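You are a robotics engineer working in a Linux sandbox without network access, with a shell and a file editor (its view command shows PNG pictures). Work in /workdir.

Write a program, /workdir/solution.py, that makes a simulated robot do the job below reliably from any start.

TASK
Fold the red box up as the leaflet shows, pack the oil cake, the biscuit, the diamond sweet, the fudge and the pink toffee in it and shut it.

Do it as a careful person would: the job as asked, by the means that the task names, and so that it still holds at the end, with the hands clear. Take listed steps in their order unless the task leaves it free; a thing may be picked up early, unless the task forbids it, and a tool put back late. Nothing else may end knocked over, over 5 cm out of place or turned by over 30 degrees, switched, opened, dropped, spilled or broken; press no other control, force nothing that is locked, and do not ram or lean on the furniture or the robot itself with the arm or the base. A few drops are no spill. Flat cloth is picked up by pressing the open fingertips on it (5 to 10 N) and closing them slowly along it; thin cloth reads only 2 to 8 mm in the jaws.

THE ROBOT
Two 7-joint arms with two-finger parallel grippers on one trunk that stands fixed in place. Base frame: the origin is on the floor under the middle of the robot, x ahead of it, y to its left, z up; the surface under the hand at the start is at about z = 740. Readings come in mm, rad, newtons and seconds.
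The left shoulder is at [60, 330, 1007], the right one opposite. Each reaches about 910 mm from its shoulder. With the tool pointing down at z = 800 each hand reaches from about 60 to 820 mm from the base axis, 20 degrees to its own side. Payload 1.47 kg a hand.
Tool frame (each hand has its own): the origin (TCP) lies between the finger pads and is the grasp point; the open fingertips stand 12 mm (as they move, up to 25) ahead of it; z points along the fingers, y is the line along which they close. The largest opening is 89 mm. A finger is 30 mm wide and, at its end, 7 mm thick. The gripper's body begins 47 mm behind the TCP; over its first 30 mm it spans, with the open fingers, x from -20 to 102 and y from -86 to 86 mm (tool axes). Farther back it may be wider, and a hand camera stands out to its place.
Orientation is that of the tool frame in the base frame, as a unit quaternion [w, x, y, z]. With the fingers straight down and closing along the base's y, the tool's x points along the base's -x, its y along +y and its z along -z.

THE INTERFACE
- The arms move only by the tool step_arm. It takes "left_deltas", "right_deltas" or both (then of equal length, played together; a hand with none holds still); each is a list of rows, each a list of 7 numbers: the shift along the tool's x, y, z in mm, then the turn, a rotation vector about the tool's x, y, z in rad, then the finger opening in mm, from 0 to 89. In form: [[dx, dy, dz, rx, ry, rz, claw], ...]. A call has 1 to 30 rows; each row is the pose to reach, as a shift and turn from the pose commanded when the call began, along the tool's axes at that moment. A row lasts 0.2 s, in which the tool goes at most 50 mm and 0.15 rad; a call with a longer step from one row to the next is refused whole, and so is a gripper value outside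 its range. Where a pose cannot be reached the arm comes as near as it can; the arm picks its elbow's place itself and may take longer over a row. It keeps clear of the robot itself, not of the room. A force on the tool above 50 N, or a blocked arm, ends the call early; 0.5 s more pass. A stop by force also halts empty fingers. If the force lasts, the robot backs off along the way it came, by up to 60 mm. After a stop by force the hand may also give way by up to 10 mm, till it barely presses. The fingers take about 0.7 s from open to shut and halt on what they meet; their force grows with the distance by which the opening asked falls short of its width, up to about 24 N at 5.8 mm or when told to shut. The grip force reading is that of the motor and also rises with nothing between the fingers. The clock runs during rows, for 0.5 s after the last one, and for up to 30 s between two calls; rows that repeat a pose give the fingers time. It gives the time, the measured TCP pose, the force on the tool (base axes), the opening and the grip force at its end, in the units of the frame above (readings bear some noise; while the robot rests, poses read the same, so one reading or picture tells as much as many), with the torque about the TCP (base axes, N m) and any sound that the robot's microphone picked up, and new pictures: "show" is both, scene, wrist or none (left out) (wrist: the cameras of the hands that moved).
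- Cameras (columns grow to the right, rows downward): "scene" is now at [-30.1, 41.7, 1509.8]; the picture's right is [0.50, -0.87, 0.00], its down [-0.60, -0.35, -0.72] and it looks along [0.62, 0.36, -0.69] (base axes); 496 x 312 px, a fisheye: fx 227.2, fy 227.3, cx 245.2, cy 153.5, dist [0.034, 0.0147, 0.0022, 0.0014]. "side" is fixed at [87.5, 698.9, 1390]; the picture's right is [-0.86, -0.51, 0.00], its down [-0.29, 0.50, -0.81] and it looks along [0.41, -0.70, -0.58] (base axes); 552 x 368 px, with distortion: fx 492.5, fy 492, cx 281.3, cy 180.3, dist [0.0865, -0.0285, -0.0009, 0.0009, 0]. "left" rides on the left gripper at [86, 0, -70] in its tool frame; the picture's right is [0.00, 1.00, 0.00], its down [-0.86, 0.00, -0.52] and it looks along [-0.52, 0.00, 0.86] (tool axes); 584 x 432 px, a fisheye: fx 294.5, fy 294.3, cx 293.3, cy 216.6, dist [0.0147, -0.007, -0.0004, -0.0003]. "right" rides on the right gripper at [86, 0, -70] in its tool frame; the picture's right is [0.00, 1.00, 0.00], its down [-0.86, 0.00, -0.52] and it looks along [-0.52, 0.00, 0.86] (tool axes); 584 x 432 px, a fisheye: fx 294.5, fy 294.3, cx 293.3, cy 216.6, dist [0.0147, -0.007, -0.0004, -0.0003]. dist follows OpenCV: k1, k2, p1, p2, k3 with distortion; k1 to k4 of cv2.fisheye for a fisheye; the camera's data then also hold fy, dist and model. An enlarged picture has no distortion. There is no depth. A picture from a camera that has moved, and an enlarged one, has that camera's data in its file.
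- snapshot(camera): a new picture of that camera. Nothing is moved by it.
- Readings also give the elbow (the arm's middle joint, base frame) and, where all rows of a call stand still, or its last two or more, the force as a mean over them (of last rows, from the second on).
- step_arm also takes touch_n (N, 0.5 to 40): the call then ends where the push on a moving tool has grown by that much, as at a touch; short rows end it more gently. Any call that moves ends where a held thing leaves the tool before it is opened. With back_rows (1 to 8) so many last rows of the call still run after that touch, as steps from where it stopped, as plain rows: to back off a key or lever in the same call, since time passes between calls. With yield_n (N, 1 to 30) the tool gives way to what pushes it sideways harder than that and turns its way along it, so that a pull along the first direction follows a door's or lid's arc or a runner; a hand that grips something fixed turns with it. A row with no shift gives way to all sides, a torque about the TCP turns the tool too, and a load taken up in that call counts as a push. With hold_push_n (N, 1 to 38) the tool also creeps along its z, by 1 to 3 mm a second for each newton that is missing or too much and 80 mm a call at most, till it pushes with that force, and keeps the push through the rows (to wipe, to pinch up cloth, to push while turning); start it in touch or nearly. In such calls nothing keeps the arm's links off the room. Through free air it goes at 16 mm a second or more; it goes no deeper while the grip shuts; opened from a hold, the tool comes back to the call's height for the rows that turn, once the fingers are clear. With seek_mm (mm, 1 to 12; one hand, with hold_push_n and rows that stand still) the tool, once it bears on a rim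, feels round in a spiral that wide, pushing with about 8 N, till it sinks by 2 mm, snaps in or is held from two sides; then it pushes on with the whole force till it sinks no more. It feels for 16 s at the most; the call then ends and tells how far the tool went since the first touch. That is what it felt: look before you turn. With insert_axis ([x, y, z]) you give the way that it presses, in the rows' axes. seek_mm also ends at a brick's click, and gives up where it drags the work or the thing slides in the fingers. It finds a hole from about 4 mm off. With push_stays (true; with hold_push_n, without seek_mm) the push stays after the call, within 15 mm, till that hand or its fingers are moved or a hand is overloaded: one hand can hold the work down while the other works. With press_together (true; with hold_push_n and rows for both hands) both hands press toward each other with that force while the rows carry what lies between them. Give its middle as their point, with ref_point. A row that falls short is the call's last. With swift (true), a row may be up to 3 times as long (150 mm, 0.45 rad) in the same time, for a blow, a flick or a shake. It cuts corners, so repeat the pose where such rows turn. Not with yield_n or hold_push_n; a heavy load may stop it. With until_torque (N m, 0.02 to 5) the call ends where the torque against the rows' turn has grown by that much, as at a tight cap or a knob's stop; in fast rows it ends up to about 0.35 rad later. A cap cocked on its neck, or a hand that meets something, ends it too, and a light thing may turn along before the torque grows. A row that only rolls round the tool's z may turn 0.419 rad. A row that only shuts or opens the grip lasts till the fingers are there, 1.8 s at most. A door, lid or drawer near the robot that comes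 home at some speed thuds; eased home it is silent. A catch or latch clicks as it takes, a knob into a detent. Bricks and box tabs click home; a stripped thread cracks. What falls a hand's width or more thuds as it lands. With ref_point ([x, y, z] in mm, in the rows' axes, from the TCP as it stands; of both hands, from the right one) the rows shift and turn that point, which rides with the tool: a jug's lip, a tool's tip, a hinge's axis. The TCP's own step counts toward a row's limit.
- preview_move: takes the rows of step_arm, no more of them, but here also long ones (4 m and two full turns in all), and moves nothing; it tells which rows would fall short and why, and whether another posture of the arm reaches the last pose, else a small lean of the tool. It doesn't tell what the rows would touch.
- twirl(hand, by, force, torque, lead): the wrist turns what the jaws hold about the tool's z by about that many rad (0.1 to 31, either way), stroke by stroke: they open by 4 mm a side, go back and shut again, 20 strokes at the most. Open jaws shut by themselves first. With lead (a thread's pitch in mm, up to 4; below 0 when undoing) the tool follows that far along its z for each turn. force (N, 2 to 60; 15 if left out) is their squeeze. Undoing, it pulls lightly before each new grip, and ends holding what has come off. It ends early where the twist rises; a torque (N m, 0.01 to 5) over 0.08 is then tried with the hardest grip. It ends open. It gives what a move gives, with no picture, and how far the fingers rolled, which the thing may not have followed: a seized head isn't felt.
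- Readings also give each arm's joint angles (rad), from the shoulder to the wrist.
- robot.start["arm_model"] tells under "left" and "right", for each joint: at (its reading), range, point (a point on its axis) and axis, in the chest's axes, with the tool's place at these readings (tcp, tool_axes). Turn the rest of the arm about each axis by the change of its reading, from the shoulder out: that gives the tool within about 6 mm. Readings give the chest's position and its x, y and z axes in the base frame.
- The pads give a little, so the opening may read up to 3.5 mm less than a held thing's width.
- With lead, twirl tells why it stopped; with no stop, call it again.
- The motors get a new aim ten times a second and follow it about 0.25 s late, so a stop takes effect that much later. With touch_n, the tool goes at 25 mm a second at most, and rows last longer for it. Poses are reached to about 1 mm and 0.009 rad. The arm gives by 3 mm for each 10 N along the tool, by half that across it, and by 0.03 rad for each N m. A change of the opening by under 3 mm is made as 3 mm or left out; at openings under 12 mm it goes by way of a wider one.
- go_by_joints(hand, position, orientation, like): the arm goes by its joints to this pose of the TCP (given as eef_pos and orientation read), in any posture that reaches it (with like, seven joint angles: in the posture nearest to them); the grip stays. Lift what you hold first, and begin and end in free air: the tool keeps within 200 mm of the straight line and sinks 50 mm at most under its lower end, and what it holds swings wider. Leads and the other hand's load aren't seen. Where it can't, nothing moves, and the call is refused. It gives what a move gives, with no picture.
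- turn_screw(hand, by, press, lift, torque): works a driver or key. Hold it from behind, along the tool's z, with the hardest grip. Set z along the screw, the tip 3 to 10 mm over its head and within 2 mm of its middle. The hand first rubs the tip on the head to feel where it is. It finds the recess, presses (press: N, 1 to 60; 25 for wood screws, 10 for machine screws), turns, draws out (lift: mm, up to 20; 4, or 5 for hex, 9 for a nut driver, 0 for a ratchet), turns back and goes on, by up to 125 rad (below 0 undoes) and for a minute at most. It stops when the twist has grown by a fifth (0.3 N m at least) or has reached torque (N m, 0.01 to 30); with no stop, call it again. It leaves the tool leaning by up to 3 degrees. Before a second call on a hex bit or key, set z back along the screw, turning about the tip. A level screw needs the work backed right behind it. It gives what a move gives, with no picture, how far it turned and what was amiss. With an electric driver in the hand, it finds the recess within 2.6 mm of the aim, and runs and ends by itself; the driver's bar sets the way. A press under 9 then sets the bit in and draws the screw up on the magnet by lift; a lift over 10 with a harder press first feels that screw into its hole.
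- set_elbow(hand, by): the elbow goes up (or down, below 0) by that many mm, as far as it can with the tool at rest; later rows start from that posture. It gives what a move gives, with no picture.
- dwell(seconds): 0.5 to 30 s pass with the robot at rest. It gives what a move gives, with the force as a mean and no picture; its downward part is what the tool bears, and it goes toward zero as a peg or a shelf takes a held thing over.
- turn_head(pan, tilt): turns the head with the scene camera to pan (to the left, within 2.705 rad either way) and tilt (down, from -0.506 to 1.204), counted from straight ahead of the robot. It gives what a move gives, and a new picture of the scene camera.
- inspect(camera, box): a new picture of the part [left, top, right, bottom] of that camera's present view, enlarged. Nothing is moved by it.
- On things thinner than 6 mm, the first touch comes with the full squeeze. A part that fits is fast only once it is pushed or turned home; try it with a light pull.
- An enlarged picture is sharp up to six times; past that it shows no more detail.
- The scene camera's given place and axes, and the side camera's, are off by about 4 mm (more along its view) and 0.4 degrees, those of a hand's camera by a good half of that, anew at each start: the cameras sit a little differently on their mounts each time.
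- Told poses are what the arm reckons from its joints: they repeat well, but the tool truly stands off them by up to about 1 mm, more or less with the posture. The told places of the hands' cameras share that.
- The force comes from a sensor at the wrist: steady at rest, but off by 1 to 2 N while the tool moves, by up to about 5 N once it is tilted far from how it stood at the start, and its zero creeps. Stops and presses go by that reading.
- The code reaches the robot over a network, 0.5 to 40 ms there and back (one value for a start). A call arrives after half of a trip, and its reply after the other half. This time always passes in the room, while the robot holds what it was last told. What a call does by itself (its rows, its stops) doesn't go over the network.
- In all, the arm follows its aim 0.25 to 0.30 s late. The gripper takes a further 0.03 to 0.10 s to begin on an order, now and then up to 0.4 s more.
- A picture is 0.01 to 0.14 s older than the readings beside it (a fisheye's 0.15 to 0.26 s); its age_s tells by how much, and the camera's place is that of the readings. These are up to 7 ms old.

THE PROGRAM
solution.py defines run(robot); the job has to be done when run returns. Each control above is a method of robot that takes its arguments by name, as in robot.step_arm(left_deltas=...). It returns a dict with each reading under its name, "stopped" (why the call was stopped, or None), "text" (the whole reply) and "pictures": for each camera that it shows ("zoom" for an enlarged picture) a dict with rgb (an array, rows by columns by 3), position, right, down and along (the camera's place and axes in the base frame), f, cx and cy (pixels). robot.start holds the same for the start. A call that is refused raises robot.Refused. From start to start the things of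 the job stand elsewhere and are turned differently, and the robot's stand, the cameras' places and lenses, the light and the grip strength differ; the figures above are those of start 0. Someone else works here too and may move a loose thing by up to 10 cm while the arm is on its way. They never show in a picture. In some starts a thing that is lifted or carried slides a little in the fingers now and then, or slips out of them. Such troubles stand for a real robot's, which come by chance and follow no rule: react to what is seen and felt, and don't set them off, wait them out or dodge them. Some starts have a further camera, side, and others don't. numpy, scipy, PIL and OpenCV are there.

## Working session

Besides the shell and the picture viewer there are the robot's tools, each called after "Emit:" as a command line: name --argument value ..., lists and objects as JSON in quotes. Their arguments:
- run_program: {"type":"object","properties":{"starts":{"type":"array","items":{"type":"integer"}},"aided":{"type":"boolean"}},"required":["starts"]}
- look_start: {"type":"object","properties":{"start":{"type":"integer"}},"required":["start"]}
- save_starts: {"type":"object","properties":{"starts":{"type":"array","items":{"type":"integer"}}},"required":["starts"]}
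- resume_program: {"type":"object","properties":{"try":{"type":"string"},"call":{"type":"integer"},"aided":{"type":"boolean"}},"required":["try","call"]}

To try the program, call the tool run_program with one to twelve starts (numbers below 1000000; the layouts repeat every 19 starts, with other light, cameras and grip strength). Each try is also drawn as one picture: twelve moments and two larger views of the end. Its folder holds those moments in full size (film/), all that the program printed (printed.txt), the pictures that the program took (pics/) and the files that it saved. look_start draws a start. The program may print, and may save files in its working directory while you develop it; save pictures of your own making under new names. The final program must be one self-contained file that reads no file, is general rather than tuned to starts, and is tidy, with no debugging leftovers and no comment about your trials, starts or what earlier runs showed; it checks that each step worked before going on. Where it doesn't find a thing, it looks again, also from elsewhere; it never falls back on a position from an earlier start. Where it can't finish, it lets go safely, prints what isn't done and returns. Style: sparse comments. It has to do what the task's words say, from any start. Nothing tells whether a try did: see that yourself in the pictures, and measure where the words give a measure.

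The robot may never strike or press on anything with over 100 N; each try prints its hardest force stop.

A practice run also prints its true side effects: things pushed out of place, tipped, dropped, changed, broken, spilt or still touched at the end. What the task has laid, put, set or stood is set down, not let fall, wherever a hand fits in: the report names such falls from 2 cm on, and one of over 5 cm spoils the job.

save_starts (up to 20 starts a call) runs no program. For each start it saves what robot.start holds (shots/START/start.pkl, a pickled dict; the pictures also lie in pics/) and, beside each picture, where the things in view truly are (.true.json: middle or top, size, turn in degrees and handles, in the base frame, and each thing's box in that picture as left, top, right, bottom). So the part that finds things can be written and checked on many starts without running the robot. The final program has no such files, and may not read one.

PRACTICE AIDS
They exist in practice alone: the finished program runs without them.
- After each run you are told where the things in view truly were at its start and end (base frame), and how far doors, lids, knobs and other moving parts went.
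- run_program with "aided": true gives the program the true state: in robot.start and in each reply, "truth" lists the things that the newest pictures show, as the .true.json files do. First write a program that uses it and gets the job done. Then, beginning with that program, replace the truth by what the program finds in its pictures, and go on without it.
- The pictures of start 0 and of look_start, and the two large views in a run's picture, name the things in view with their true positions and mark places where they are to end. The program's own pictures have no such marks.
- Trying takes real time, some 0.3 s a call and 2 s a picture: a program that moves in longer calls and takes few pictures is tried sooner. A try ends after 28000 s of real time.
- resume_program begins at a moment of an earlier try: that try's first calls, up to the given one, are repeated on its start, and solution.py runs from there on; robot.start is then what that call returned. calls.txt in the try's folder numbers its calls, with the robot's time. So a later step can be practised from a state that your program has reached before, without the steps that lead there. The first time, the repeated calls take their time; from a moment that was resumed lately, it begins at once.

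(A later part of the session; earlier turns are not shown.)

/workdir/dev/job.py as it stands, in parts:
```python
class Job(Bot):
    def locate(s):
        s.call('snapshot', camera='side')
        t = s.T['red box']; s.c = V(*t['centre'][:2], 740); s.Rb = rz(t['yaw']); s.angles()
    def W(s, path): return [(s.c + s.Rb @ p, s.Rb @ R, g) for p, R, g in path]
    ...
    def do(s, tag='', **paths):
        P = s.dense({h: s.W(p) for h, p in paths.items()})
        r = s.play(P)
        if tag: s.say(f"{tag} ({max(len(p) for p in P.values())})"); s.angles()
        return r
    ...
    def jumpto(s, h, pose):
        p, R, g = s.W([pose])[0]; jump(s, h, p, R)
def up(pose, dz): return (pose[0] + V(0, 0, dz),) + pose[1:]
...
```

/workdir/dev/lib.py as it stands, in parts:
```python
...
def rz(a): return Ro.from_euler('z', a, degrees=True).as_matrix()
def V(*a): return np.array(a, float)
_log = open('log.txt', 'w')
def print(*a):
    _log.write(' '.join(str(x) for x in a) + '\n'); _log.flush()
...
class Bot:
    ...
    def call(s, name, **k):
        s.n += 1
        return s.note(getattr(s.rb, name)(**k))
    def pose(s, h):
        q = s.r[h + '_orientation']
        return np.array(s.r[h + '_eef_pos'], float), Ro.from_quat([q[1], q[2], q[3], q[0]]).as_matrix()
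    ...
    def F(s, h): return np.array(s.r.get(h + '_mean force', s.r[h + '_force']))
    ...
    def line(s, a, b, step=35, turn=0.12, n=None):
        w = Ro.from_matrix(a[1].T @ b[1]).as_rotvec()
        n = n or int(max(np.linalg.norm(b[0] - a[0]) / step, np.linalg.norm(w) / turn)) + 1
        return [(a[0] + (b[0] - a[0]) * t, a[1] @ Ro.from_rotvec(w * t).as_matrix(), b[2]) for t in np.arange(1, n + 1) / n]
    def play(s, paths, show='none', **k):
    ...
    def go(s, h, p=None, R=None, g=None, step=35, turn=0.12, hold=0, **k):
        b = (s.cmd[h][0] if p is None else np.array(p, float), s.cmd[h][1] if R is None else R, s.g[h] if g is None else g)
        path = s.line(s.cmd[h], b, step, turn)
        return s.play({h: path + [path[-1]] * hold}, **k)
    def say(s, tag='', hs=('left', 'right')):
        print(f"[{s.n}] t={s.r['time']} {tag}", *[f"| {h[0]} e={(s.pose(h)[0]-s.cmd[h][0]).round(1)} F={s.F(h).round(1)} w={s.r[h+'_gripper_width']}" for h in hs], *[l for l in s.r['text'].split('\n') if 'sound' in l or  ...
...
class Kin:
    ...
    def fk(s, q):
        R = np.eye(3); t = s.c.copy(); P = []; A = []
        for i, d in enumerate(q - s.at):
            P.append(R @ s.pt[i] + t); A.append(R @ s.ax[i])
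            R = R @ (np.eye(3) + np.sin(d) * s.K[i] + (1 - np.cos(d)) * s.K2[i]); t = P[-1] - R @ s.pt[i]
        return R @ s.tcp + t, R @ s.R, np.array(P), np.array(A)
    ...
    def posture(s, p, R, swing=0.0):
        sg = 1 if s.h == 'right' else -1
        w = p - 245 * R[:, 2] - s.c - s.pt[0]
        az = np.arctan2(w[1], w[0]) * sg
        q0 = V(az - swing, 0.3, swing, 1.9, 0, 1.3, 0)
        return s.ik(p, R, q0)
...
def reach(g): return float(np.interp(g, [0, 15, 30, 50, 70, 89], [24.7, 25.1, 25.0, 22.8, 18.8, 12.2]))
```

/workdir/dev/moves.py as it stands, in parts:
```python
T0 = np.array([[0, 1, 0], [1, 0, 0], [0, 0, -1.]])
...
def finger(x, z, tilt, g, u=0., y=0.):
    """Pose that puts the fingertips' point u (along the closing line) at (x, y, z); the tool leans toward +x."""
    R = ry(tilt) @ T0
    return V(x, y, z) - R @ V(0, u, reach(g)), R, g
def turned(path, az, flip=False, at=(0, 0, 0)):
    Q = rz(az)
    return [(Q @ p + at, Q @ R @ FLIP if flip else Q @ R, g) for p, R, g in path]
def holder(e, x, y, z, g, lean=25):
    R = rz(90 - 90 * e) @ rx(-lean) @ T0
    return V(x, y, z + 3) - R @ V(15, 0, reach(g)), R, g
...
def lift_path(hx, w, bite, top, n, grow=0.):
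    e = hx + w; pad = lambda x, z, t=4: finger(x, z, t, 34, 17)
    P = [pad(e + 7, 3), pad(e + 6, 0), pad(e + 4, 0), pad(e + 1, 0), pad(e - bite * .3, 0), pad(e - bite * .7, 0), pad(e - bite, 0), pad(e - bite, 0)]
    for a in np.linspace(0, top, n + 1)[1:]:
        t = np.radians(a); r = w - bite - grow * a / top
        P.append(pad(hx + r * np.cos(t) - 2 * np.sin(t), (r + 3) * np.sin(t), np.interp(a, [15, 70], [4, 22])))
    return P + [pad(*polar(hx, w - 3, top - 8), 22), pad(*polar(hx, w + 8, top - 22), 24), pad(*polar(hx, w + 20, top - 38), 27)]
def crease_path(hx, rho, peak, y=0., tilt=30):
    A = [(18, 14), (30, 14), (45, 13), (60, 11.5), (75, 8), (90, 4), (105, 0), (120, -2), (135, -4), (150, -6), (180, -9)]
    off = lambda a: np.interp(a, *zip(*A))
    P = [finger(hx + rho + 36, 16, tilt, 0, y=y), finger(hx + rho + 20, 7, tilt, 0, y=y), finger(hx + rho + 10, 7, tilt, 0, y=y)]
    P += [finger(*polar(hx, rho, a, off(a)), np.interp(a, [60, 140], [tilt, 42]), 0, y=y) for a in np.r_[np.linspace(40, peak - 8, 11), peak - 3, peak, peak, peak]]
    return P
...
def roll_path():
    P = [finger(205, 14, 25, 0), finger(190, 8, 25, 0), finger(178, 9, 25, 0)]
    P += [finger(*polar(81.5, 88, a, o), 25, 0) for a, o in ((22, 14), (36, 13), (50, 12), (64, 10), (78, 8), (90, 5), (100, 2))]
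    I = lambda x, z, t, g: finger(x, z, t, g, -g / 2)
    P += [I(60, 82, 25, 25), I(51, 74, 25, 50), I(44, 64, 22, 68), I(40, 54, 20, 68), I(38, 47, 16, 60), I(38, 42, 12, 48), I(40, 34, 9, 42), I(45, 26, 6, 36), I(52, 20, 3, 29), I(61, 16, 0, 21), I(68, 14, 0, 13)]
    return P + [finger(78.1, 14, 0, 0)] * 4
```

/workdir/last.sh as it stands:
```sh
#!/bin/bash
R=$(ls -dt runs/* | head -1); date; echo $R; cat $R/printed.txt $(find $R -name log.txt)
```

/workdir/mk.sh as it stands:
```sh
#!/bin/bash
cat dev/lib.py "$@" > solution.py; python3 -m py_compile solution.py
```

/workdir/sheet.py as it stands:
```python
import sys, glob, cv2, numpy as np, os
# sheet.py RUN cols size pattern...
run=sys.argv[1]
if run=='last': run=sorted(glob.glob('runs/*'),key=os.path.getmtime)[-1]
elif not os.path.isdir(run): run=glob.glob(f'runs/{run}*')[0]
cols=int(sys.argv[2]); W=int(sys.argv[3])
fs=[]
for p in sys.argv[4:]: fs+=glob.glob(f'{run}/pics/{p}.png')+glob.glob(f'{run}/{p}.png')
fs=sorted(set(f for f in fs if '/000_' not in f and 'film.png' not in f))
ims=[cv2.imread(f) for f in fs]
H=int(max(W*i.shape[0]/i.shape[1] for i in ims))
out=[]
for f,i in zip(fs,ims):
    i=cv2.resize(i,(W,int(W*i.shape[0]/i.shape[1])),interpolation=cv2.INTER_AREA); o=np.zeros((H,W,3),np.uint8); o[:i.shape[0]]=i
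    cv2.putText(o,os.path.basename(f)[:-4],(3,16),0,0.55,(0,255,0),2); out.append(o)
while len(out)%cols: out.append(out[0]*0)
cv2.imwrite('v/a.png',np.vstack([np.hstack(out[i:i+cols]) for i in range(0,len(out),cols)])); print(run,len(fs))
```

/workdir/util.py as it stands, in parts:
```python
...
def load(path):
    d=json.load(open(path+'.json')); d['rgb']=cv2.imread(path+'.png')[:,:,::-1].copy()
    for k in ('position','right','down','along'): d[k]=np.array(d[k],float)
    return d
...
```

```bash
cd /workdir && cat > /tmp/k.py <<'EOF'
import sys,pickle,os; os.chdir('/tmp')
exec(open('/workdir/dev/lib.py').read().replace("def print(*a):","def _print(*a):")); exec(open('/workdir/dev/moves.py').read()); exec(open('/workdir/dev/job.py').read())
st=pickle.load(open('/workdir/shots/0/start.pkl','rb'))
K={h:Kin(st,h) for h in ('left','right')}
print(K['left'].lim.T)
def show(name,h,pose,c,yaw,sw=0):
    p=V(*c,740)+rz(yaw)@pose[0]; R=rz(yaw)@pose[1]
    q,e=K[h].posture(p,R,sw); P=K[h].fk(q)[2]
    print(f'{name:10s}',h[0],q,round(e,3),'elbow',P[3].round(),'wrist',P[5].round())
for c,yaw in (((424,-118),175),((400,-260),180),((400,-200),205)):
    print(c,yaw)
    for sw in (0,-.6,.6): show('hold up','left',up(holder(-1,0,0,0,0),130),c,yaw,sw)
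    show('hold','left',holder(-1,0,0,0,0),c,yaw)
    for sx in (1,-1):
        T=lambda P: turned(P,90-90*sx,sx<0)
        show('lift','right',T(lift_path(81.5,50,8,70,14))[0],c,yaw)
        show('crease0','right',T(crease_path(81.5,36,160))[0],c,yaw)
        show('crease1','right',T(crease_path(81.5,36,160))[-1],c,yaw)
    show('holdR','right',holder(1,0,35,0,60),c,yaw)
    for sx in (1,-1): show('fear','left',(V(sx*110,-122,50),rz(180)@T0),c,yaw)
    R=turned(roll_path(),-90); show('roll','left',R[0],c,yaw); show('roll','left',R[-1],c,yaw)
    R=turned(roll_path(),-90,True); show('rollF','left',R[0],c,yaw); show('rollF','left',R[-1],c,yaw)
EOF
python3 /tmp/k.py
```

```text
[[-3.05 -2.02 -3.05 -0.05 -3.05 -1.66 -3.05]
 [ 3.05  2.06  3.05  3.16  3.05  3.11  3.05]]
(424, -118) 175
hold up    l [0.75 0.27 0.06 2.   0.53 0.64 1.91] 0.0 elbow [ 151.  240. 1276.] wrist [ 363.   12. 1115.]
hold up    l [ 1.31  0.31 -0.54  1.98  0.76  0.73  1.76] 0.0 elbow [ 120.  209. 1272.] wrist [ 360.    2. 1119.]
hold up    l [0.18 0.33 0.67 2.02 0.23 0.58 2.11] 0.0 elbow [ 185.  274. 1271.] wrist [ 371.   24. 1109.]
hold       l [0.7  0.53 0.16 2.03 0.71 0.37 1.67] 0.0 elbow [ 202.  199. 1233.] wrist [358.  -4. 992.]
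lift       r [ 0.77 -0.03 -0.02  2.79 -0.16  0.34  2.56] 0.0 elbow [  92. -301. 1301.] wrist [ 237. -165. 1012.]
crease0    r [ 1.11 -0.14 -0.11  2.89 -1.33  0.49 -2.39] 0.0 elbow [  70. -324. 1304.] wrist [ 176. -152. 1017.]
crease1    r [ 1.13  0.48  0.1   2.69  1.29 -0.79  1.59] 0.0 elbow [ 133. -164. 1242.] wrist [141. -95. 898.]
lift       r [0.38 0.51 0.01 1.94 0.04 0.75 2.01] 0.0 elbow [ 236. -260. 1236.] wrist [ 493. -156. 1020.]
crease0    r [0.26 0.99 0.03 1.08 0.16 1.56 1.9 ] 0.0 elbow [ 324. -257. 1124.] wrist [ 648. -162. 1027.]
crease1    r [0.29 0.84 0.03 1.45 0.25 1.54 1.88] 0.0 elbow [ 302. -255. 1164.] wrist [ 595. -156.  997.]
holdR      r [0.27 0.17 0.12 2.55 1.06 0.42 1.06] 0.0 elbow [ 154. -298. 1287.] wrist [ 349. -213. 1008.]
fear       l [0.87 0.14 0.   2.46 0.   0.54 2.36] 0.0 elbow [ 120.  258. 1290.] wrist [ 276.   71. 1037.]
fear       l [0.61 0.61 0.   1.72 0.   0.81 2.09] 0.0 elbow [ 234.  209. 1216.] wrist [ 482.   37. 1037.]
roll       l [0.34 0.25 0.11 2.39 0.88 0.5  2.71] 0.0 elbow [ 175.  283. 1278.] wrist [ 381.  178. 1013.]
roll       l [ 0.78  0.45  0.    2.02  0.    0.66 -2.44] 0.0 elbow [ 184.  206. 1247.] wrist [ 377.   13. 1025.]
rollF      l [ 0.34  0.25  0.11  2.39  0.88  0.5  -0.43] 0.0 elbow [ 175.  283. 1278.] wrist [ 381.  178. 1013.]
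rollF      l [0.78 0.45 0.   2.02 0.   0.66 0.7 ] 0.0 elbow [ 184.  206. 1247.] wrist [ 377.   14. 1025.]
(400, -260) 180
hold up    l [0.95 0.55 0.07 1.61 0.34 0.64 2.33] 0.0 elbow [ 173.  167. 1229.] wrist [ 345. -111. 1103.]
hold up    l [ 1.41  0.62 -0.53  1.57  0.79  0.77  2.08] 0.0 elbow [ 118.  130. 1219.] wrist [ 334. -125. 1110.]
hold up    l [ 0.49  0.64  0.63  1.62 -0.2   0.62  2.66] 0.0 elbow [ 231.  204. 1216.] wrist [ 365.  -98. 1097.]
hold       l [0.91 0.78 0.13 1.64 0.39 0.38 2.22] 0.0 elbow [ 202.  134. 1180.] wrist [ 339. -117.  976.]
lift       r [ 0.31 -0.4   0.01  3.15 -0.06  0.33  1.94] 0.0 elbow [  -4. -350. 1297.] wrist [ 189. -288. 1010.]
crease0    r [ 2.58  1.63  3.05  3.16  3.05 -0.9  -2.22] 0.806 elbow [-192. -176. 1043.] wrist [  91. -363. 1133.]
crease1    r [ 0.6   0.54  0.03  3.16  0.44 -1.24  1.9 ] 0.028 elbow [ 221. -218. 1230.] wrist [ 124. -282.  899.]
lift       r [0.14 0.37 0.   2.18 0.02 0.66 1.71] 0.0 elbow [ 213. -308. 1261.] wrist [ 465. -270. 1020.]
crease0    r [0.11 0.8  0.01 1.42 0.05 1.45 1.66] 0.0 elbow [ 306. -303. 1173.] wrist [ 624. -267. 1029.]
crease1    r [0.12 0.69 0.01 1.71 0.08 1.47 1.66] 0.0 elbow [ 285. -303. 1200.] wrist [ 571. -267. 1000.]
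holdR      r [-0.13  0.08  0.08  2.64  0.81  0.61  0.8 ] 0.0 elbow [ 135. -336. 1295.] wrist [ 346. -346. 1014.]
fear       l [1.11 0.42 0.   2.03 0.   0.69 2.68] 0.0 elbow [ 134.  179. 1252.] wrist [ 256.  -70. 1037.]
fear       l [0.8  0.81 0.   1.37 0.   0.96 2.38] 0.0 elbow [ 232.  151. 1171.] wrist [ 457.  -83. 1037.]
roll       l [0.66 0.35 0.15 2.29 0.94 0.31 3.06] 0.0 elbow [ 172.  232. 1265.] wrist [ 324.   54. 1003.]
roll       l [ 0.98  0.71  0.    1.59  0.    0.85 -2.16] 0.0 elbow [ 188.  138. 1195.] wrist [ 358. -119. 1025.]
rollF      l [ 0.66  0.35  0.15  2.29  0.94  0.31 -0.08] 0.0 elbow [ 172.  232. 1265.] wrist [ 324.   54. 1003.]
rollF      l [0.98 0.71 0.   1.59 0.   0.85 0.98] 0.0 elbow [ 188.  138. 1195.] wrist [ 358. -119. 1025.]
(400, -200) 205
hold up    l [0.97 0.36 0.02 1.93 0.13 0.42 2.89] 0.0 elbow [ 145.  203. 1263.] wrist [ 312.  -56. 1094.]
hold up    l [ 1.49  0.42 -0.54  1.91  0.56  0.49  2.6 ] 0.0 elbow [  99.  172. 1256.] wrist [ 297.  -71. 1098.]
hold up    l [ 0.45  0.43  0.57  1.92 -0.33  0.44 -3.07] 0.0 elbow [ 192.  234. 1256.] wrist [ 333.  -44. 1093.]
hold       l [0.94 0.63 0.07 1.96 0.16 0.13 2.84] 0.0 elbow [ 184.  155. 1214.] wrist [309. -58. 965.]
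lift       r [ 0.33 -0.34 -0.    3.11  0.02  0.3   1.44] 0.0 elbow [  14. -346. 1301.] wrist [ 200. -282. 1010.]
crease0    r [ 3.05 -2.02  0.05  3.16 -0.04  3.11 -1.86] 0.966 elbow [ 345. -358.  926.] wrist [  68. -337. 1141.]
crease1    r [ 0.26 -0.12  0.07  2.96  2.97  0.44 -1.48] 0.0 elbow [  76. -322. 1304.] wrist [ 242. -266. 1000.]
lift       r [ 0.39  0.41 -0.    2.11 -0.01  0.69  1.52] 0.0 elbow [ 214. -268. 1254.] wrist [ 457. -169. 1020.]
crease0    r [ 0.4   0.88 -0.    1.28 -0.02  1.51  1.54] 0.0 elbow [ 299. -230. 1154.] wrist [ 601. -103. 1029.]
crease1    r [ 0.39  0.74 -0.    1.61 -0.03  1.52  1.54] 0.0 elbow [ 279. -239. 1187.] wrist [ 553. -126. 1000.]
holdR      r [0.04 0.19 0.06 2.48 0.62 0.73 0.72] 0.0 elbow [ 165. -322. 1285.] wrist [ 390. -296. 1016.]
fear       l [ 1.19  0.37  0.    2.11  0.    0.66 -3.09] 0.0 elbow [ 118.  185. 1261.] wrist [ 220.  -65. 1037.]
fear       l [0.77 0.47 0.   1.96 0.   0.71 2.77] 0.0 elbow [ 189.  206. 1245.] wrist [ 393.   10. 1037.]
roll       l [ 0.58  0.2   0.12  2.71 -0.81 -0.22 -1.19] 0.0 elbow [ 147.  266. 1284.] wrist [264. 160. 970.]
roll       l [ 0.98  0.53  0.    1.9   0.    0.72 -1.72] 0.0 elbow [ 167.  169. 1233.] wrist [ 325.  -66. 1025.]
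rollF      l [ 1.01  0.19  0.09  2.52  1.77 -0.   -0.24] 0.0 elbow [ 112.  238. 1285.] wrist [ 205.   44. 1008.]
rollF      l [0.98 0.53 0.   1.9  0.   0.72 1.42] 0.0 elbow [ 167.  169. 1233.] wrist [ 325.  -66. 1025.]
```

```bash
cd /workdir && cat > dev/e11.py <<'EOF'
def run(robot):
    b = Job(robot); b.locate(); h = 'right'
    b.jumpto(h, up(finger(0, 3, 0, 89, y=55), 150))
    for k, (g, d, lean, step) in enumerate(((89, 7, 0, 15), (89, 14, 0, 15), (89, 14, 0, 6), (60, 7, 0, 15), (60, 14, 0, 15), (60, 14, 15, 15), (80, 20, 0, 15))):
        P = holder(1, 0, 55, 0, g, lean) if lean else finger(0, 3, 0, g, y=55)
        b.do(right=[up(P, 8), up(P, 8)])
        p, R, g = b.W([up(P, -d)])[0]; path = b.line(b.cmd[h], (p, R, g), 6)
        c0 = b.c.copy(); y0 = b.T['red box']['yaw']; sg = 1 - 2 * (k % 2)
        b.c = b.c + V(-60 * sg, 0, 0); b.Rb = b.Rb @ rz(10 * sg)
        path += b.line((p, R), b.W([up(P, -d)])[0], step, .1)
        b.play({h: path + [path[-1]] * 2}); b.say(f'{g} {d} {lean} {step}', [h]); b.do(right=[up(P, 5), up(P, 20)])
        b.call('snapshot', camera='side'); t = b.T['red box']; print('    miss', V(*t['centre'][:2], 740) - b.c, (t['yaw'] - y0 - 10 * sg + 180) % 360 - 180)
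        b.c = V(*t['centre'][:2], 740); b.Rb = rz(t['yaw'])
EOF
./mk.sh dev/moves.py dev/job.py dev/e11.py
```

```text
(no output)
```

Emit:
run_program --starts '[14]' --aided true

```text
start 14: the program ran to its end; ended at 42 s after 33 calls; force stops 2, the hardest at 50 N; side effects: none; picture: runs/017_start14/film.png
truly, at the start (base frame, mm): red box middle [522.0, -128.0, 741.0], turned 170.0 degrees; oil cake middle [601.0, 210.0, 762.0], turned 91.0 degrees; red box inside top [522.0, -130.0, 743.0], turned 170.0 degrees; biscuit middle [562.0, 137.0, 756.0], turned 91.0 degrees; diamond sweet middle [519.0, 208.0, 756.0], turned 99.0 degrees; fudge middle [480.0, 135.0, 758.0], turned 175.0 degrees; pink toffee middle [437.0, 206.0, 757.0], turned 84.0 degrees; red box right side middle [417.0, -110.0, 741.0], turned to -0.0 degrees (shut 90.0, open 0.0); red box front wall middle [541.0, -23.0, 741.0], turned to -0.0 degrees (shut 90.0, open 0.0); red box right front ear middle [436.0, -4.0, 741.0], turned to -0.0 degrees (shut 90.0, open 0.0); red box wall top middle [546.0, 5.0, 741.0], turned to -0.0 degrees (shut 90.0, open 0.0); red box back wall middle [503.0, -233.0, 741.0], turned to -0.0 degrees (shut 90.0, open 0.0); red box left side middle [627.0, -147.0, 741.0], turned to -0.0 degrees (shut 90.0, open 0.0); red box inner wall middle [550.0, 33.0, 741.0], turned to 0.0 degrees (shut 90.0, open 0.0); red box right back ear middle [399.0, -214.0, 741.0], turned to 0.0 degrees (shut 90.0, open 0.0); red box left front ear middle [646.0, -41.0, 741.0], turned to -0.0 degrees (shut 90.0, open 0.0)
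truly, at the end (base frame, mm): red box middle [494.0, -108.0, 741.0], turned 172.0 degrees; oil cake middle [601.0, 210.0, 762.0], turned 91.0 degrees; red box inside top [494.0, -109.0, 743.0], turned 172.0 degrees; biscuit middle [562.0, 137.0, 756.0], turned 91.0 degrees; diamond sweet middle [519.0, 208.0, 756.0], turned 99.0 degrees; fudge middle [480.0, 135.0, 758.0], turned 175.0 degrees; pink toffee middle [437.0, 206.0, 757.0], turned 84.0 degrees; red box back wall middle [480.0, -214.0, 742.0], turned to 0.0 degrees (shut 90.0, open 0.0); red box right back ear middle [375.0, -199.0, 742.0], turned to 0.7 degrees (shut 90.0, open 0.0); red box right side middle [389.0, -94.0, 742.0], turned to 0.6 degrees (shut 90.0, open 0.0); red box left back ear middle [586.0, -227.0, 743.0], turned to 1.2 degrees (shut 90.0, open 0.0); red box lid middle [467.0, -314.0, 742.0], turned to -0.0 degrees (shut 90.0, open 0.0); red box left side middle [600.0, -122.0, 742.0], turned to 1.3 degrees (shut 90.0, open 0.0); red box right lid wing middle [371.0, -305.0, 742.0], turned to 0.1 degrees (shut 90.0, open 0.0); red box front wall middle [509.0, -2.0, 742.0], turned to 0.4 degrees (shut 90.0, open 0.0); red box right front ear middle [403.0, 13.0, 742.0], turned to 0.3 degrees (shut 90.0, open 0.0)
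truly, parts that move: red box right side turns from 90 (shut) to 0 (open) degrees: -0 at the start, -0 to 0.8 on the way, 0.6 at the end; red box front wall turns from 90 (shut) to 0 (open) degrees: -0 at the start, -0 to 0.6 on the way, 0.4 at the end; red box right front ear turns from 90 (shut) to 0 (open) degrees: -0 at the start, -0 to 0.4 on the way, 0.3 at the end; red box wall top turns from 90 (shut) to 0 (open) degrees: -0 at the start, -0.1 to -0 on the way, -0.1 at the end; red box back wall turns from 90 (shut) to 0 (open) degrees: -0 at the start, -0 to 0.2 on the way, 0 at the end; red box left side turns from 90 (shut) to 0 (open) degrees: -0 at the start, -0 to 1.3 on the way, 1.3 at the end; red box inner wall turns from 90 (shut) to 0 (open) degrees: 0 at the start, 0 to 0 on the way, 0 at the end; red box right back ear turns from 90 (shut) to 0 (open) degrees: 0 at the start, 0 to 0.9 on the way, 0.7 at the end
```

```bash
cd /workdir && ./last.sh
```

```text
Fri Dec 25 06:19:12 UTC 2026
runs/017_start14
      box [522.0, -128.0, 741.0] 170.0 0 BW=-0 FW=-0 IW=0 LFE=-0 LS=-0 RBE=0 RFE=-0 RS=-0 WT=-0
jump right [0.32 0.09 0.   2.12 0.   0.93 2.06] 0.0 -> [0.183, 0.091, 0.134, 2.121, -0.016, 0.93, 2.072] 6.1 None
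[4] t=10.0 89 7 0 15 | r e=[4.8 1.1 5.9] F=[ 3.  -0.5  8.2] w=90.1
    miss [25.  2.  0.] -6.0
[8] t=14.6 89 14 0 15 | r e=[ 0.4  2.5 12.3] F=[-9.  -0.8 24.8] w=90.4
    (left the tool)
    miss [-11.   5.   0.] 3.0
[13] t=20.9 89 14 0 6 | r e=[10.2  1.9 12.2] F=[ 6.2 -0.6 17.5] w=90.1
    miss [17.  0.  0.] -4.0
[17] t=25.3 60 7 0 15 | r e=[0.5 0.8 6.4] F=[-5.3 -0.8 14. ] w=61.5
    (left the tool)
    miss [-19.   6.   0.] 6.0
[22] t=30.6 60 14 0 15 | r e=[ 9.8  2.  12.4] F=[ 5.6 -0.6 18. ] w=62.9
    (left the tool)
    miss [25.  2.  0.] -7.0
    stopped in row 7 (right hand): the force on the tool passed its limit at 50 N (the readings are from after the stop); the commanded pose is now the measured one
[27] t=35.6 60 14 15 15 | r e=[0. 0. 0.] F=[-0.9 -0.5  2.7] w=60.5
    miss [-41.   2.   0.] 8.0
    stopped in row 11 (right hand): the force on the tool passed its limit at 50 N (the readings are from after the stop); the commanded pose is now the measured one
[31] t=40.8 80 20 0 15 | r e=[0. 0. 0.] F=[ 4.7 -2.5 30.7] w=80.9
    miss [36.  3.  0.] -8.0
```

```bash
cd /workdir && cat > dev/e11.py <<'EOF'
def run(robot):
    b = Job(robot); b.locate(); h = 'right'
    for k, (g, f, lean, step, ang) in enumerate(((89, 10, 0, 10, 0), (89, 10, 0, 10, 20), (60, 10, 0, 10, 0), (60, 10, 0, 10, 20), (80, 10, 20, 10, 0), (80, 10, 20, 10, 20), (0, 10, 0, 10, 0), (89, 18, 0, 10, 20), (30, 5, 0, 10, 0), (89, 5, 0, 10, 0))):
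        P = holder(1, 0, 55, 0, g, lean) if lean else finger(0, 3, 0, g, y=55)
        b.do(right=[up(P, 8), up(P, 4), up(P, 0)])
        b.go(h, hold=4, hold_push_n=f); F0 = b.F(h)
        c0 = b.c.copy(); y0 = b.T['red box']['yaw']; sg = 1 - 2 * (k % 2); sa = 1 if y0 % 360 < 180 else -1
        a = b.cmd[h]; Q = rz(ang * sa); n = (a[0] + V(-60 * sg, 0, 0), Q @ a[1], g)
        path = b.line(a, n, step, .06)
        b.play({h: path + [path[-1]] * 2}, hold_push_n=f); p, R = b.pose(h); F = b.F(h)
        Q = R @ a[1].T; want = p + Q @ (c0 - a[0]); turn = np.degrees(Ro.from_matrix(Q).as_rotvec()[2])
        b.go(h, p + V(0, 0, 20))
        b.call('snapshot', camera='side'); t = b.T['red box']; print(g, f, lean, ang, 'F', F0, F, 'moved', (p - a[0]).round(), 'miss', (V(*t['centre'][:2], 740) - want).round(), round(turn), round((t['yaw'] - y0 - turn + 180) % 360 - 180))
        b.c = V(*t['centre'][:2], 740); b.Rb = rz(t['yaw'])
EOF
./mk.sh dev/moves.py dev/job.py dev/e11.py
```

```text
(no output)
```

Emit:
resume_program --try "017_start14" --call 2 --aided true

```text
start 14: the program ran to its end; ended at 73 s after 57 calls; force stops 1, the hardest at 50 N; side effects: none; picture: runs/018_start14/film.png
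truly, at the start (base frame, mm): red box middle [522.0, -128.0, 741.0], turned 170.0 degrees; oil cake middle [601.0, 210.0, 762.0], turned 91.0 degrees; red box inside top [522.0, -130.0, 743.0], turned 170.0 degrees; biscuit middle [562.0, 137.0, 756.0], turned 91.0 degrees; diamond sweet middle [519.0, 208.0, 756.0], turned 99.0 degrees; fudge middle [480.0, 135.0, 758.0], turned 175.0 degrees; pink toffee middle [437.0, 206.0, 757.0], turned 84.0 degrees; red box right side middle [417.0, -110.0, 741.0], turned to -0.0 degrees (shut 90.0, open 0.0); red box front wall middle [541.0, -23.0, 741.0], turned to -0.0 degrees (shut 90.0, open 0.0); red box right front ear middle [436.0, -4.0, 741.0], turned to -0.0 degrees (shut 90.0, open 0.0); red box wall top middle [546.0, 5.0, 741.0], turned to -0.0 degrees (shut 90.0, open 0.0); red box back wall middle [503.0, -233.0, 741.0], turned to -0.0 degrees (shut 90.0, open 0.0); red box left side middle [627.0, -147.0, 741.0], turned to -0.0 degrees (shut 90.0, open 0.0); red box inner wall middle [550.0, 33.0, 741.0], turned to 0.0 degrees (shut 90.0, open 0.0); red box right back ear middle [399.0, -214.0, 741.0], turned to 0.0 degrees (shut 90.0, open 0.0); red box left front ear middle [646.0, -41.0, 741.0], turned to -0.0 degrees (shut 90.0, open 0.0)
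truly, at the end (base frame, mm): red box middle [532.0, -125.0, 741.0], turned -171.0 degrees; oil cake middle [601.0, 210.0, 762.0], turned 91.0 degrees; red box inside top [532.0, -127.0, 743.0], turned -171.0 degrees; biscuit middle [562.0, 137.0, 756.0], turned 91.0 degrees; diamond sweet middle [519.0, 208.0, 756.0], turned 99.0 degrees; fudge middle [480.0, 135.0, 758.0], turned 175.0 degrees; pink toffee middle [437.0, 206.0, 757.0], turned 84.0 degrees; red box back wall middle [548.0, -231.0, 742.0], turned to 0.0 degrees (shut 90.0, open 0.0); red box left back ear middle [653.0, -214.0, 742.0], turned to 0.5 degrees (shut 90.0, open 0.0); red box left side middle [637.0, -109.0, 742.0], turned to 0.4 degrees (shut 90.0, open 0.0); red box right back ear middle [443.0, -247.0, 742.0], turned to 0.4 degrees (shut 90.0, open 0.0); red box right side middle [426.0, -142.0, 742.0], turned to 0.5 degrees (shut 90.0, open 0.0); red box lid middle [564.0, -331.0, 742.0], turned to -0.0 degrees (shut 90.0, open 0.0); red box front wall middle [515.0, -20.0, 742.0], turned to 0.0 degrees (shut 90.0, open 0.0); red box left lid wing middle [660.0, -319.0, 742.0], turned to 0.2 degrees (shut 90.0, open 0.0); red box left front ear middle [620.0, -3.0, 742.0], turned to 0.2 degrees (shut 90.0, open 0.0)
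truly, parts that move: red box right side turns from 90 (shut) to 0 (open) degrees: -0 at the start, -0 to 0.5 on the way, 0.5 at the end; red box front wall turns from 90 (shut) to 0 (open) degrees: -0 at the start, -0 to 0.1 on the way, 0 at the end; red box right front ear turns from 90 (shut) to 0 (open) degrees: -0 at the start, -0 to -0 on the way, 0 at the end; red box wall top turns from 90 (shut) to 0 (open) degrees: -0 at the start, -0 to -0 on the way, 0 at the end; red box back wall turns from 90 (shut) to 0 (open) degrees: -0 at the start, -0 to 0.1 on the way, 0 at the end; red box left side turns from 90 (shut) to 0 (open) degrees: -0 at the start, -0 to 0.4 on the way, 0.4 at the end; red box inner wall turns from 90 (shut) to 0 (open) degrees: 0 at the start, 0 to 0 on the way, 0 at the end; red box right back ear turns from 90 (shut) to 0 (open) degrees: 0 at the start, 0 to 0.4 on the way, 0.4 at the end
```

```bash
cd /workdir && ./last.sh
```

```text
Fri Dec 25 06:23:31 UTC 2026
runs/018_start14
      box [522.0, -128.0, 741.0] 170.0 0 BW=-0 FW=-0 LBE=0 LLW=0 LS=-0 L=0 RBE=0 RLW=0 RS=-0
    (left the tool)
89 10 0 0 F [-3.31 -1.34  9.35] [ 3.8  -0.16  9.92] moved [-54.   1.  -1.] miss [15. -2.  1.] 0 -1
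89 10 0 20 F [-3.12 -1.11  9.29] [-3.5   0.82 10.05] moved [59.  1. -0.] miss [-4. -4. -0.] 20 -10
    (left the tool)
60 10 0 0 F [-2.56 -1.44  9.67] [ 3.46 -0.08  9.7 ] moved [-56.   1.  -0.] miss [22. -0.  0.] 0 -1
    (left the tool)
60 10 0 20 F [-2.54 -0.4   9.47] [-3.57  1.01  9.87] moved [60.  0.  0.] miss [-9. -3. -0.] 20 -13
    (left the tool)
80 10 20 0 F [-2.21 -1.3   8.75] [ 3.57 -0.1   9.39] moved [-55.   2.  -0.] miss [17. -0.  0.] 0 0
    (left the tool)
80 10 20 20 F [-1.69 -1.06  8.53] [-3.11 -0.98  8.69] moved [60.  1. -0.] miss [-29.   7.   0.] -20 13
0 10 0 0 F [-2.82 -1.5   8.99] [ 3.47 -0.52  9.9 ] moved [-56.   1.  -0.] miss [ 9.  0. -0.] 0 0
    stopped in row 3 (right hand): the force on the tool passed its limit at 50 N (the readings are from after the stop); the commanded pose is now the measured one
    (left the tool)
89 18 0 20 F [-3.68 -2.2  14.65] [-6.11  0.83 17.48] moved [59.  2. -1.] miss [ 0. -5.  1.] 20 -9
30 5 0 0 F [-1.7  -0.4   4.64] [ 2.15 -0.42  5.69] moved [-60.   0.  -0.] miss [34.  3.  0.] 0 0
89 5 0 0 F [-1.18 -0.45  5.06] [-2.   0.3  4.9] moved [60.  0. -0.] miss [-21.  -0.   0.] 0 0
```

```bash
cd /workdir && cat > dev/e12.py <<'EOF'
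def run(robot):
    b = Job(robot); b.locate(); h = 'right'
    for y in (-55, -66, -69, -72, -75, -78, -81, -84):
        P = holder(1, 0, y, 0, 70, 28)
        b.do(right=[up(P, 12), up(P, 4)])
        b.go(h, b.W([up(P, -4)])[0][0], step=4, hold=2)
        p, R = b.pose(h); print(y, (b.Rb.T @ (p + R @ V(15, 0, reach(70)) - b.c)).round(2), b.F(h))
        b.do(right=[up(P, 6)])
    b.call('snapshot', camera='right'); b.locate()
EOF
./mk.sh dev/moves.py dev/job.py dev/e12.py
```

```text
(no output)
```

Emit:
resume_program --try "017_start14" --call 2 --aided true

```text
start 14: the program ran to its end; ended at 35 s after 28 calls; force stops 0; side effects: none; picture: runs/019_start14/film.png
truly, at the start (base frame, mm): red box middle [522.0, -128.0, 741.0], turned 170.0 degrees; oil cake middle [601.0, 210.0, 762.0], turned 91.0 degrees; red box inside top [522.0, -130.0, 743.0], turned 170.0 degrees; biscuit middle [562.0, 137.0, 756.0], turned 91.0 degrees; diamond sweet middle [519.0, 208.0, 756.0], turned 99.0 degrees; fudge middle [480.0, 135.0, 758.0], turned 175.0 degrees; pink toffee middle [437.0, 206.0, 757.0], turned 84.0 degrees; red box right side middle [417.0, -110.0, 741.0], turned to -0.0 degrees (shut 90.0, open 0.0); red box front wall middle [541.0, -23.0, 741.0], turned to -0.0 degrees (shut 90.0, open 0.0); red box right front ear middle [436.0, -4.0, 741.0], turned to -0.0 degrees (shut 90.0, open 0.0); red box wall top middle [546.0, 5.0, 741.0], turned to -0.0 degrees (shut 90.0, open 0.0); red box back wall middle [503.0, -233.0, 741.0], turned to -0.0 degrees (shut 90.0, open 0.0); red box left side middle [627.0, -147.0, 741.0], turned to -0.0 degrees (shut 90.0, open 0.0); red box inner wall middle [550.0, 33.0,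 741.0], turned to 0.0 degrees (shut 90.0, open 0.0); red box right back ear middle [399.0, -214.0, 741.0], turned to 0.0 degrees (shut 90.0, open 0.0); red box left front ear middle [646.0, -41.0, 741.0], turned to -0.0 degrees (shut 90.0, open 0.0)
truly, at the end (base frame, mm): red box middle [523.0, -128.0, 742.0], turned 170.0 degrees; oil cake middle [601.0, 210.0, 762.0], turned 91.0 degrees; red box inside top [523.0, -129.0, 743.0], turned 170.0 degrees; biscuit middle [562.0, 137.0, 756.0], turned 91.0 degrees; diamond sweet middle [519.0, 208.0, 756.0], turned 99.0 degrees; fudge middle [480.0, 135.0, 758.0], turned 175.0 degrees; pink toffee middle [437.0, 206.0, 757.0], turned 84.0 degrees; red box front wall middle [542.0, -23.0, 742.0], turned to 0.0 degrees (shut 90.0, open 0.0); red box wall top middle [547.0, 5.0, 742.0], turned to -0.0 degrees (shut 90.0, open 0.0); red box inner wall middle [552.0, 33.0, 742.0], turned to -0.0 degrees (shut 90.0, open 0.0); red box right front ear middle [437.0, -3.0, 742.0], turned to 0.0 degrees (shut 90.0, open 0.0); red box left front ear middle [647.0, -41.0, 742.0], turned to 0.0 degrees (shut 90.0, open 0.0); red box right side middle [418.0, -109.0, 742.0], turned to 0.0 degrees (shut 90.0, open 0.0); red box left side middle [628.0, -147.0, 742.0], turned to 0.0 degrees (shut 90.0, open 0.0); red box back wall middle [504.0, -233.0, 742.0], turned to -0.0 degrees (shut 90.0, open 0.0); leaf-lined board middle [520.0, 172.0, 744.0], turned 91.0 degrees
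truly, parts that move: red box right side turns from 90 (shut) to 0 (open) degrees: -0 at the start, -0 to -0 on the way, 0 at the end; red box front wall turns from 90 (shut) to 0 (open) degrees: -0 at the start, -0 to -0 on the way, 0 at the end; red box right front ear turns from 90 (shut) to 0 (open) degrees: -0 at the start, -0 to -0 on the way, 0 at the end; red box wall top turns from 90 (shut) to 0 (open) degrees: -0 at the start, -0 to -0 on the way, -0 at the end; red box back wall turns from 90 (shut) to 0 (open) degrees: -0 at the start, -0 to -0 on the way, -0 at the end; red box left side turns from 90 (shut) to 0 (open) degrees: -0 at the start, -0 to -0 on the way, 0 at the end; red box inner wall turns from 90 (shut) to 0 (open) degrees: 0 at the start, 0 to 0 on the way, -0 at the end; red box right back ear turns from 90 (shut) to 0 (open) degrees: 0 at the start, 0 to 0 on the way, 0 at the end
```

```bash
cd /workdir && ./last.sh; python3 sheet.py last 1 900 '*right'
```

```text
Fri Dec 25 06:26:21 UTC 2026
runs/019_start14
      box [522.0, -128.0, 741.0] 170.0 0 BW=-0 FW=-0 LBE=0 LLW=0 LS=-0 L=0 RBE=0 RLW=0 RS=-0
-55 [ -0.08 -55.24   2.37] [-2.   -1.15  7.27]
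-66 [ -0.43 -65.85   2.37] [-1.93 -1.28  6.78]
-69 [ -0.13 -69.36   2.67] [-1.8  -1.05  6.77]
-72 [ -0.56 -72.08   2.37] [-1.68 -0.98  6.75]
-75 [ -0.33 -75.32   1.56] [-0.94  0.    4.93]
-78 [ -0.86 -77.81   2.37] [-1.41 -1.6   8.07]
-81 [ -0.27 -81.1    2.26] [-2.64 -1.67  8.75]
    (left the tool)
-84 [ -0.47 -84.04   2.57] [-1.51 -0.9   6.63]
      box [523.0, -128.0, 742.0] 170.0 0 BW=-0 FW=0 IW=-0 LFE=0 LS=0 RFE=0 RS=0 WT=-0
runs/019_start14 1
```

View /workdir/v/a.png

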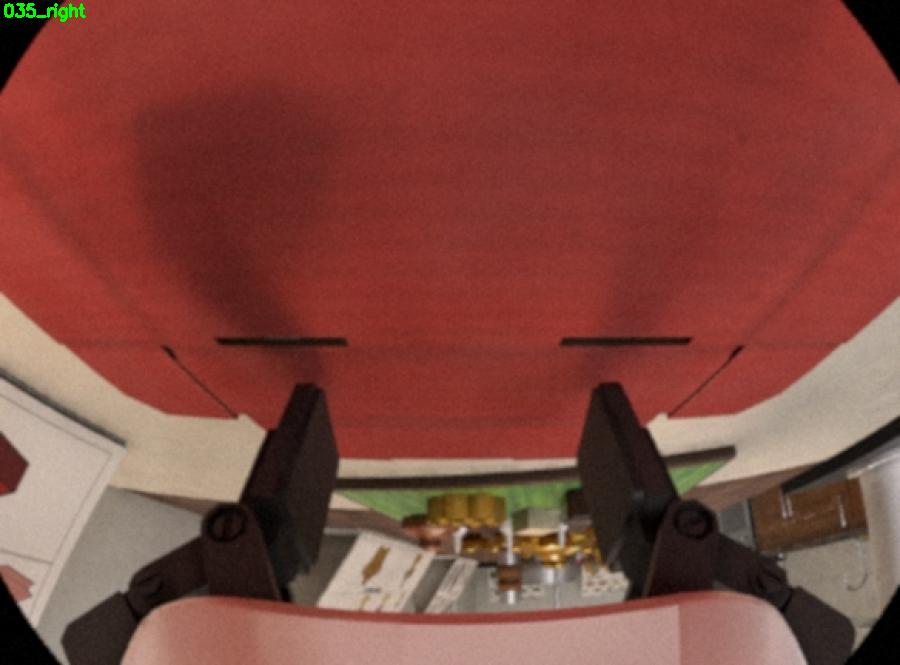

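```bash
cd /workdir && cat > dev/e12.py <<'EOF'
def run(robot):
    b = Job(robot); b.locate(); h = 'right'; g = 64
    for lean, y0, f, dx, dy, ang in ((28, -75, 5, -60, 0, 0), (28, -72, 5, 40, -30, 20), (28, -78, 5, -40, 30, 20), (28, -75, 8, 60, 0, -30), (28, -70, 5, 0, 0, 0), (28, -80, 5, 0, 0, 0)):
        P = holder(1, 0, y0, 0, g, lean)
        b.do(right=[up(P, 12), up(P, 4), up(P, 0)])
        W = b.W([holder(1, 0, y, -4, g, lean) for y in (y0, y0, y0 + 3, y0 + 6, y0 + 3, y0, y0 - 3, y0 - 6, y0 - 3, y0, y0, y0)])
        b.play({h: W}); p, R = b.pose(h); loc = (b.Rb.T @ (p + R @ V(15, 0, reach(g)) - b.c)).round(1); F0 = b.F(h)
        b.call('snapshot', camera='side'); t = b.T['red box']; c1 = V(*t['centre'][:2], 740); print('seat', loc, F0, 'shift', b.Rb.T @ (c1 - b.c)); b.c = c1; yaw = t['yaw']
        if not (dx or dy): b.do(right=[up(P, 12)]); continue
        a = b.cmd[h]; a0 = b.pose(h); Q = rz(ang); n = (a[0] + V(dx, dy, 0), Q @ a[1], g)
        path = b.line(a, n, 10, .06)
        b.play({h: path + [path[-1]] * 2}, **(dict(hold_push_n=f) if f > 5 else {})); p, R = b.pose(h); F = b.F(h)
        Q = R @ a0[1].T; want = p + Q @ (b.c - a0[0]); turn = np.degrees(Ro.from_matrix(Q).as_rotvec()[2])
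        b.go(h, p + V(0, 0, 20))
        b.call('snapshot', camera='side'); t = b.T['red box']; print('   F', F, 'moved', (p - a0[0]).round(), 'miss', (V(*t['centre'][:2], 740) - want).round(), round(turn), round((t['yaw'] - yaw - turn + 180) % 360 - 180))
        b.c = V(*t['centre'][:2], 740); b.Rb = rz(t['yaw'])
EOF
./mk.sh dev/moves.py dev/job.py dev/e12.py
```

```text
(no output)
```

Emit:
resume_program --try "017_start14" --call 2 --aided true

```text
start 14: the program ran to its end; ended at 48 s after 34 calls; force stops 0; side effects: none; picture: runs/020_start14/film.png
truly, at the start (base frame, mm): red box middle [522.0, -128.0, 741.0], turned 170.0 degrees; oil cake middle [601.0, 210.0, 762.0], turned 91.0 degrees; red box inside top [522.0, -130.0, 743.0], turned 170.0 degrees; biscuit middle [562.0, 137.0, 756.0], turned 91.0 degrees; diamond sweet middle [519.0, 208.0, 756.0], turned 99.0 degrees; fudge middle [480.0, 135.0, 758.0], turned 175.0 degrees; pink toffee middle [437.0, 206.0, 757.0], turned 84.0 degrees; red box right side middle [417.0, -110.0, 741.0], turned to -0.0 degrees (shut 90.0, open 0.0); red box front wall middle [541.0, -23.0, 741.0], turned to -0.0 degrees (shut 90.0, open 0.0); red box right front ear middle [436.0, -4.0, 741.0], turned to -0.0 degrees (shut 90.0, open 0.0); red box wall top middle [546.0, 5.0, 741.0], turned to -0.0 degrees (shut 90.0, open 0.0); red box back wall middle [503.0, -233.0, 741.0], turned to -0.0 degrees (shut 90.0, open 0.0); red box left side middle [627.0, -147.0, 741.0], turned to -0.0 degrees (shut 90.0, open 0.0); red box inner wall middle [550.0, 33.0, 741.0], turned to 0.0 degrees (shut 90.0, open 0.0); red box right back ear middle [399.0, -214.0, 741.0], turned to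 0.0 degrees (shut 90.0, open 0.0); red box left front ear middle [646.0, -41.0, 741.0], turned to -0.0 degrees (shut 90.0, open 0.0)
truly, at the end (base frame, mm): red box middle [533.0, -131.0, 742.0], turned 174.0 degrees; oil cake middle [601.0, 210.0, 762.0], turned 91.0 degrees; red box inside top [532.0, -132.0, 743.0], turned 174.0 degrees; biscuit middle [562.0, 137.0, 756.0], turned 91.0 degrees; diamond sweet middle [519.0, 208.0, 756.0], turned 99.0 degrees; fudge middle [480.0, 135.0, 758.0], turned 175.0 degrees; pink toffee middle [437.0, 206.0, 757.0], turned 84.0 degrees; red box front wall middle [544.0, -24.0, 742.0], turned to 0.1 degrees (shut 90.0, open 0.0); red box wall top middle [547.0, 4.0, 742.0], turned to 0.0 degrees (shut 90.0, open 0.0); red box inner wall middle [549.0, 32.0, 742.0], turned to 0.0 degrees (shut 90.0, open 0.0); red box right front ear middle [438.0, -13.0, 742.0], turned to 0.2 degrees (shut 90.0, open 0.0); red box left front ear middle [650.0, -35.0, 742.0], turned to 0.1 degrees (shut 90.0, open 0.0); red box right side middle [426.0, -120.0, 742.0], turned to 0.2 degrees (shut 90.0, open 0.0); red box left side middle [639.0, -142.0, 742.0], turned to 0.1 degrees (shut 90.0, open 0.0); red box back wall middle [521.0, -237.0, 742.0], turned to -0.1 degrees (shut 90.0, open 0.0); leaf-lined board middle [520.0, 172.0, 744.0], turned 91.0 degrees
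truly, parts that move: red box right side turns from 90 (shut) to 0 (open) degrees: -0 at the start, -0 to 0.2 on the way, 0.2 at the end; red box front wall turns from 90 (shut) to 0 (open) degrees: -0 at the start, -0 to 0.2 on the way, 0.1 at the end; red box right front ear turns from 90 (shut) to 0 (open) degrees: -0 at the start, -0 to 0.2 on the way, 0.2 at the end; red box wall top turns from 90 (shut) to 0 (open) degrees: -0 at the start, -0 to -0 on the way, 0 at the end; red box back wall turns from 90 (shut) to 0 (open) degrees: -0 at the start, -0.1 to -0 on the way, -0.1 at the end; red box left side turns from 90 (shut) to 0 (open) degrees: -0 at the start, -0 to 0.1 on the way, 0.1 at the end; red box inner wall turns from 90 (shut) to 0 (open) degrees: 0 at the start, 0 to 0 on the way, 0 at the end; red box right back ear turns from 90 (shut) to 0 (open) degrees: 0 at the start, 0 to 0.1 on the way, 0.1 at the end
```

```bash
cd /workdir && ./last.sh
```

```text
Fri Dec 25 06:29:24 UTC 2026
runs/020_start14
      box [522.0, -128.0, 741.0] 170.0 0 BW=-0 FW=-0 LBE=0 LLW=0 LS=-0 L=0 RBE=0 RLW=0 RS=-0
seat [ -0.6 -76.7   0.9] [0.76 1.21 4.85] shift [-0.46 -3.13  0.  ]
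   F [2.44 0.07 5.99] moved [-59.  -2.   0.] miss [ 5. -2. -0.] 0 3
seat [ -0.3 -73.2   1.1] [0.86 1.59 4.81] shift [0. 0. 0.]
   F [-1.83  1.93  7.13] moved [ 39. -30.  -0.] miss [-9. -4.  0.] 20 -3
seat [ -1.5 -80.4   2.6] [0.25 2.52 7.37] shift [-0.35 -1.97  0.  ]
   F [ 2.17 -1.69  7.36] moved [-38.  26.  -0.] miss [ 3. -4. -0.] 19 -7
seat [ -0.6 -75.9   0.9] [0.33 0.89 4.47] shift [-0.2  -3.16  0.  ]
    (left the tool)
   F [-2.87 -0.54  8.43] moved [59. -0.  1.] miss [-4. -2. -1.] -30 2
seat [ -1.2 -72.5   2.9] [0.53 2.72 6.96] shift [-1.78 -2.2   0.  ]
seat [ -1.2 -82.4   2.6] [0.45 2.05 5.66] shift [ 0.1  -0.99  0.  ]
```

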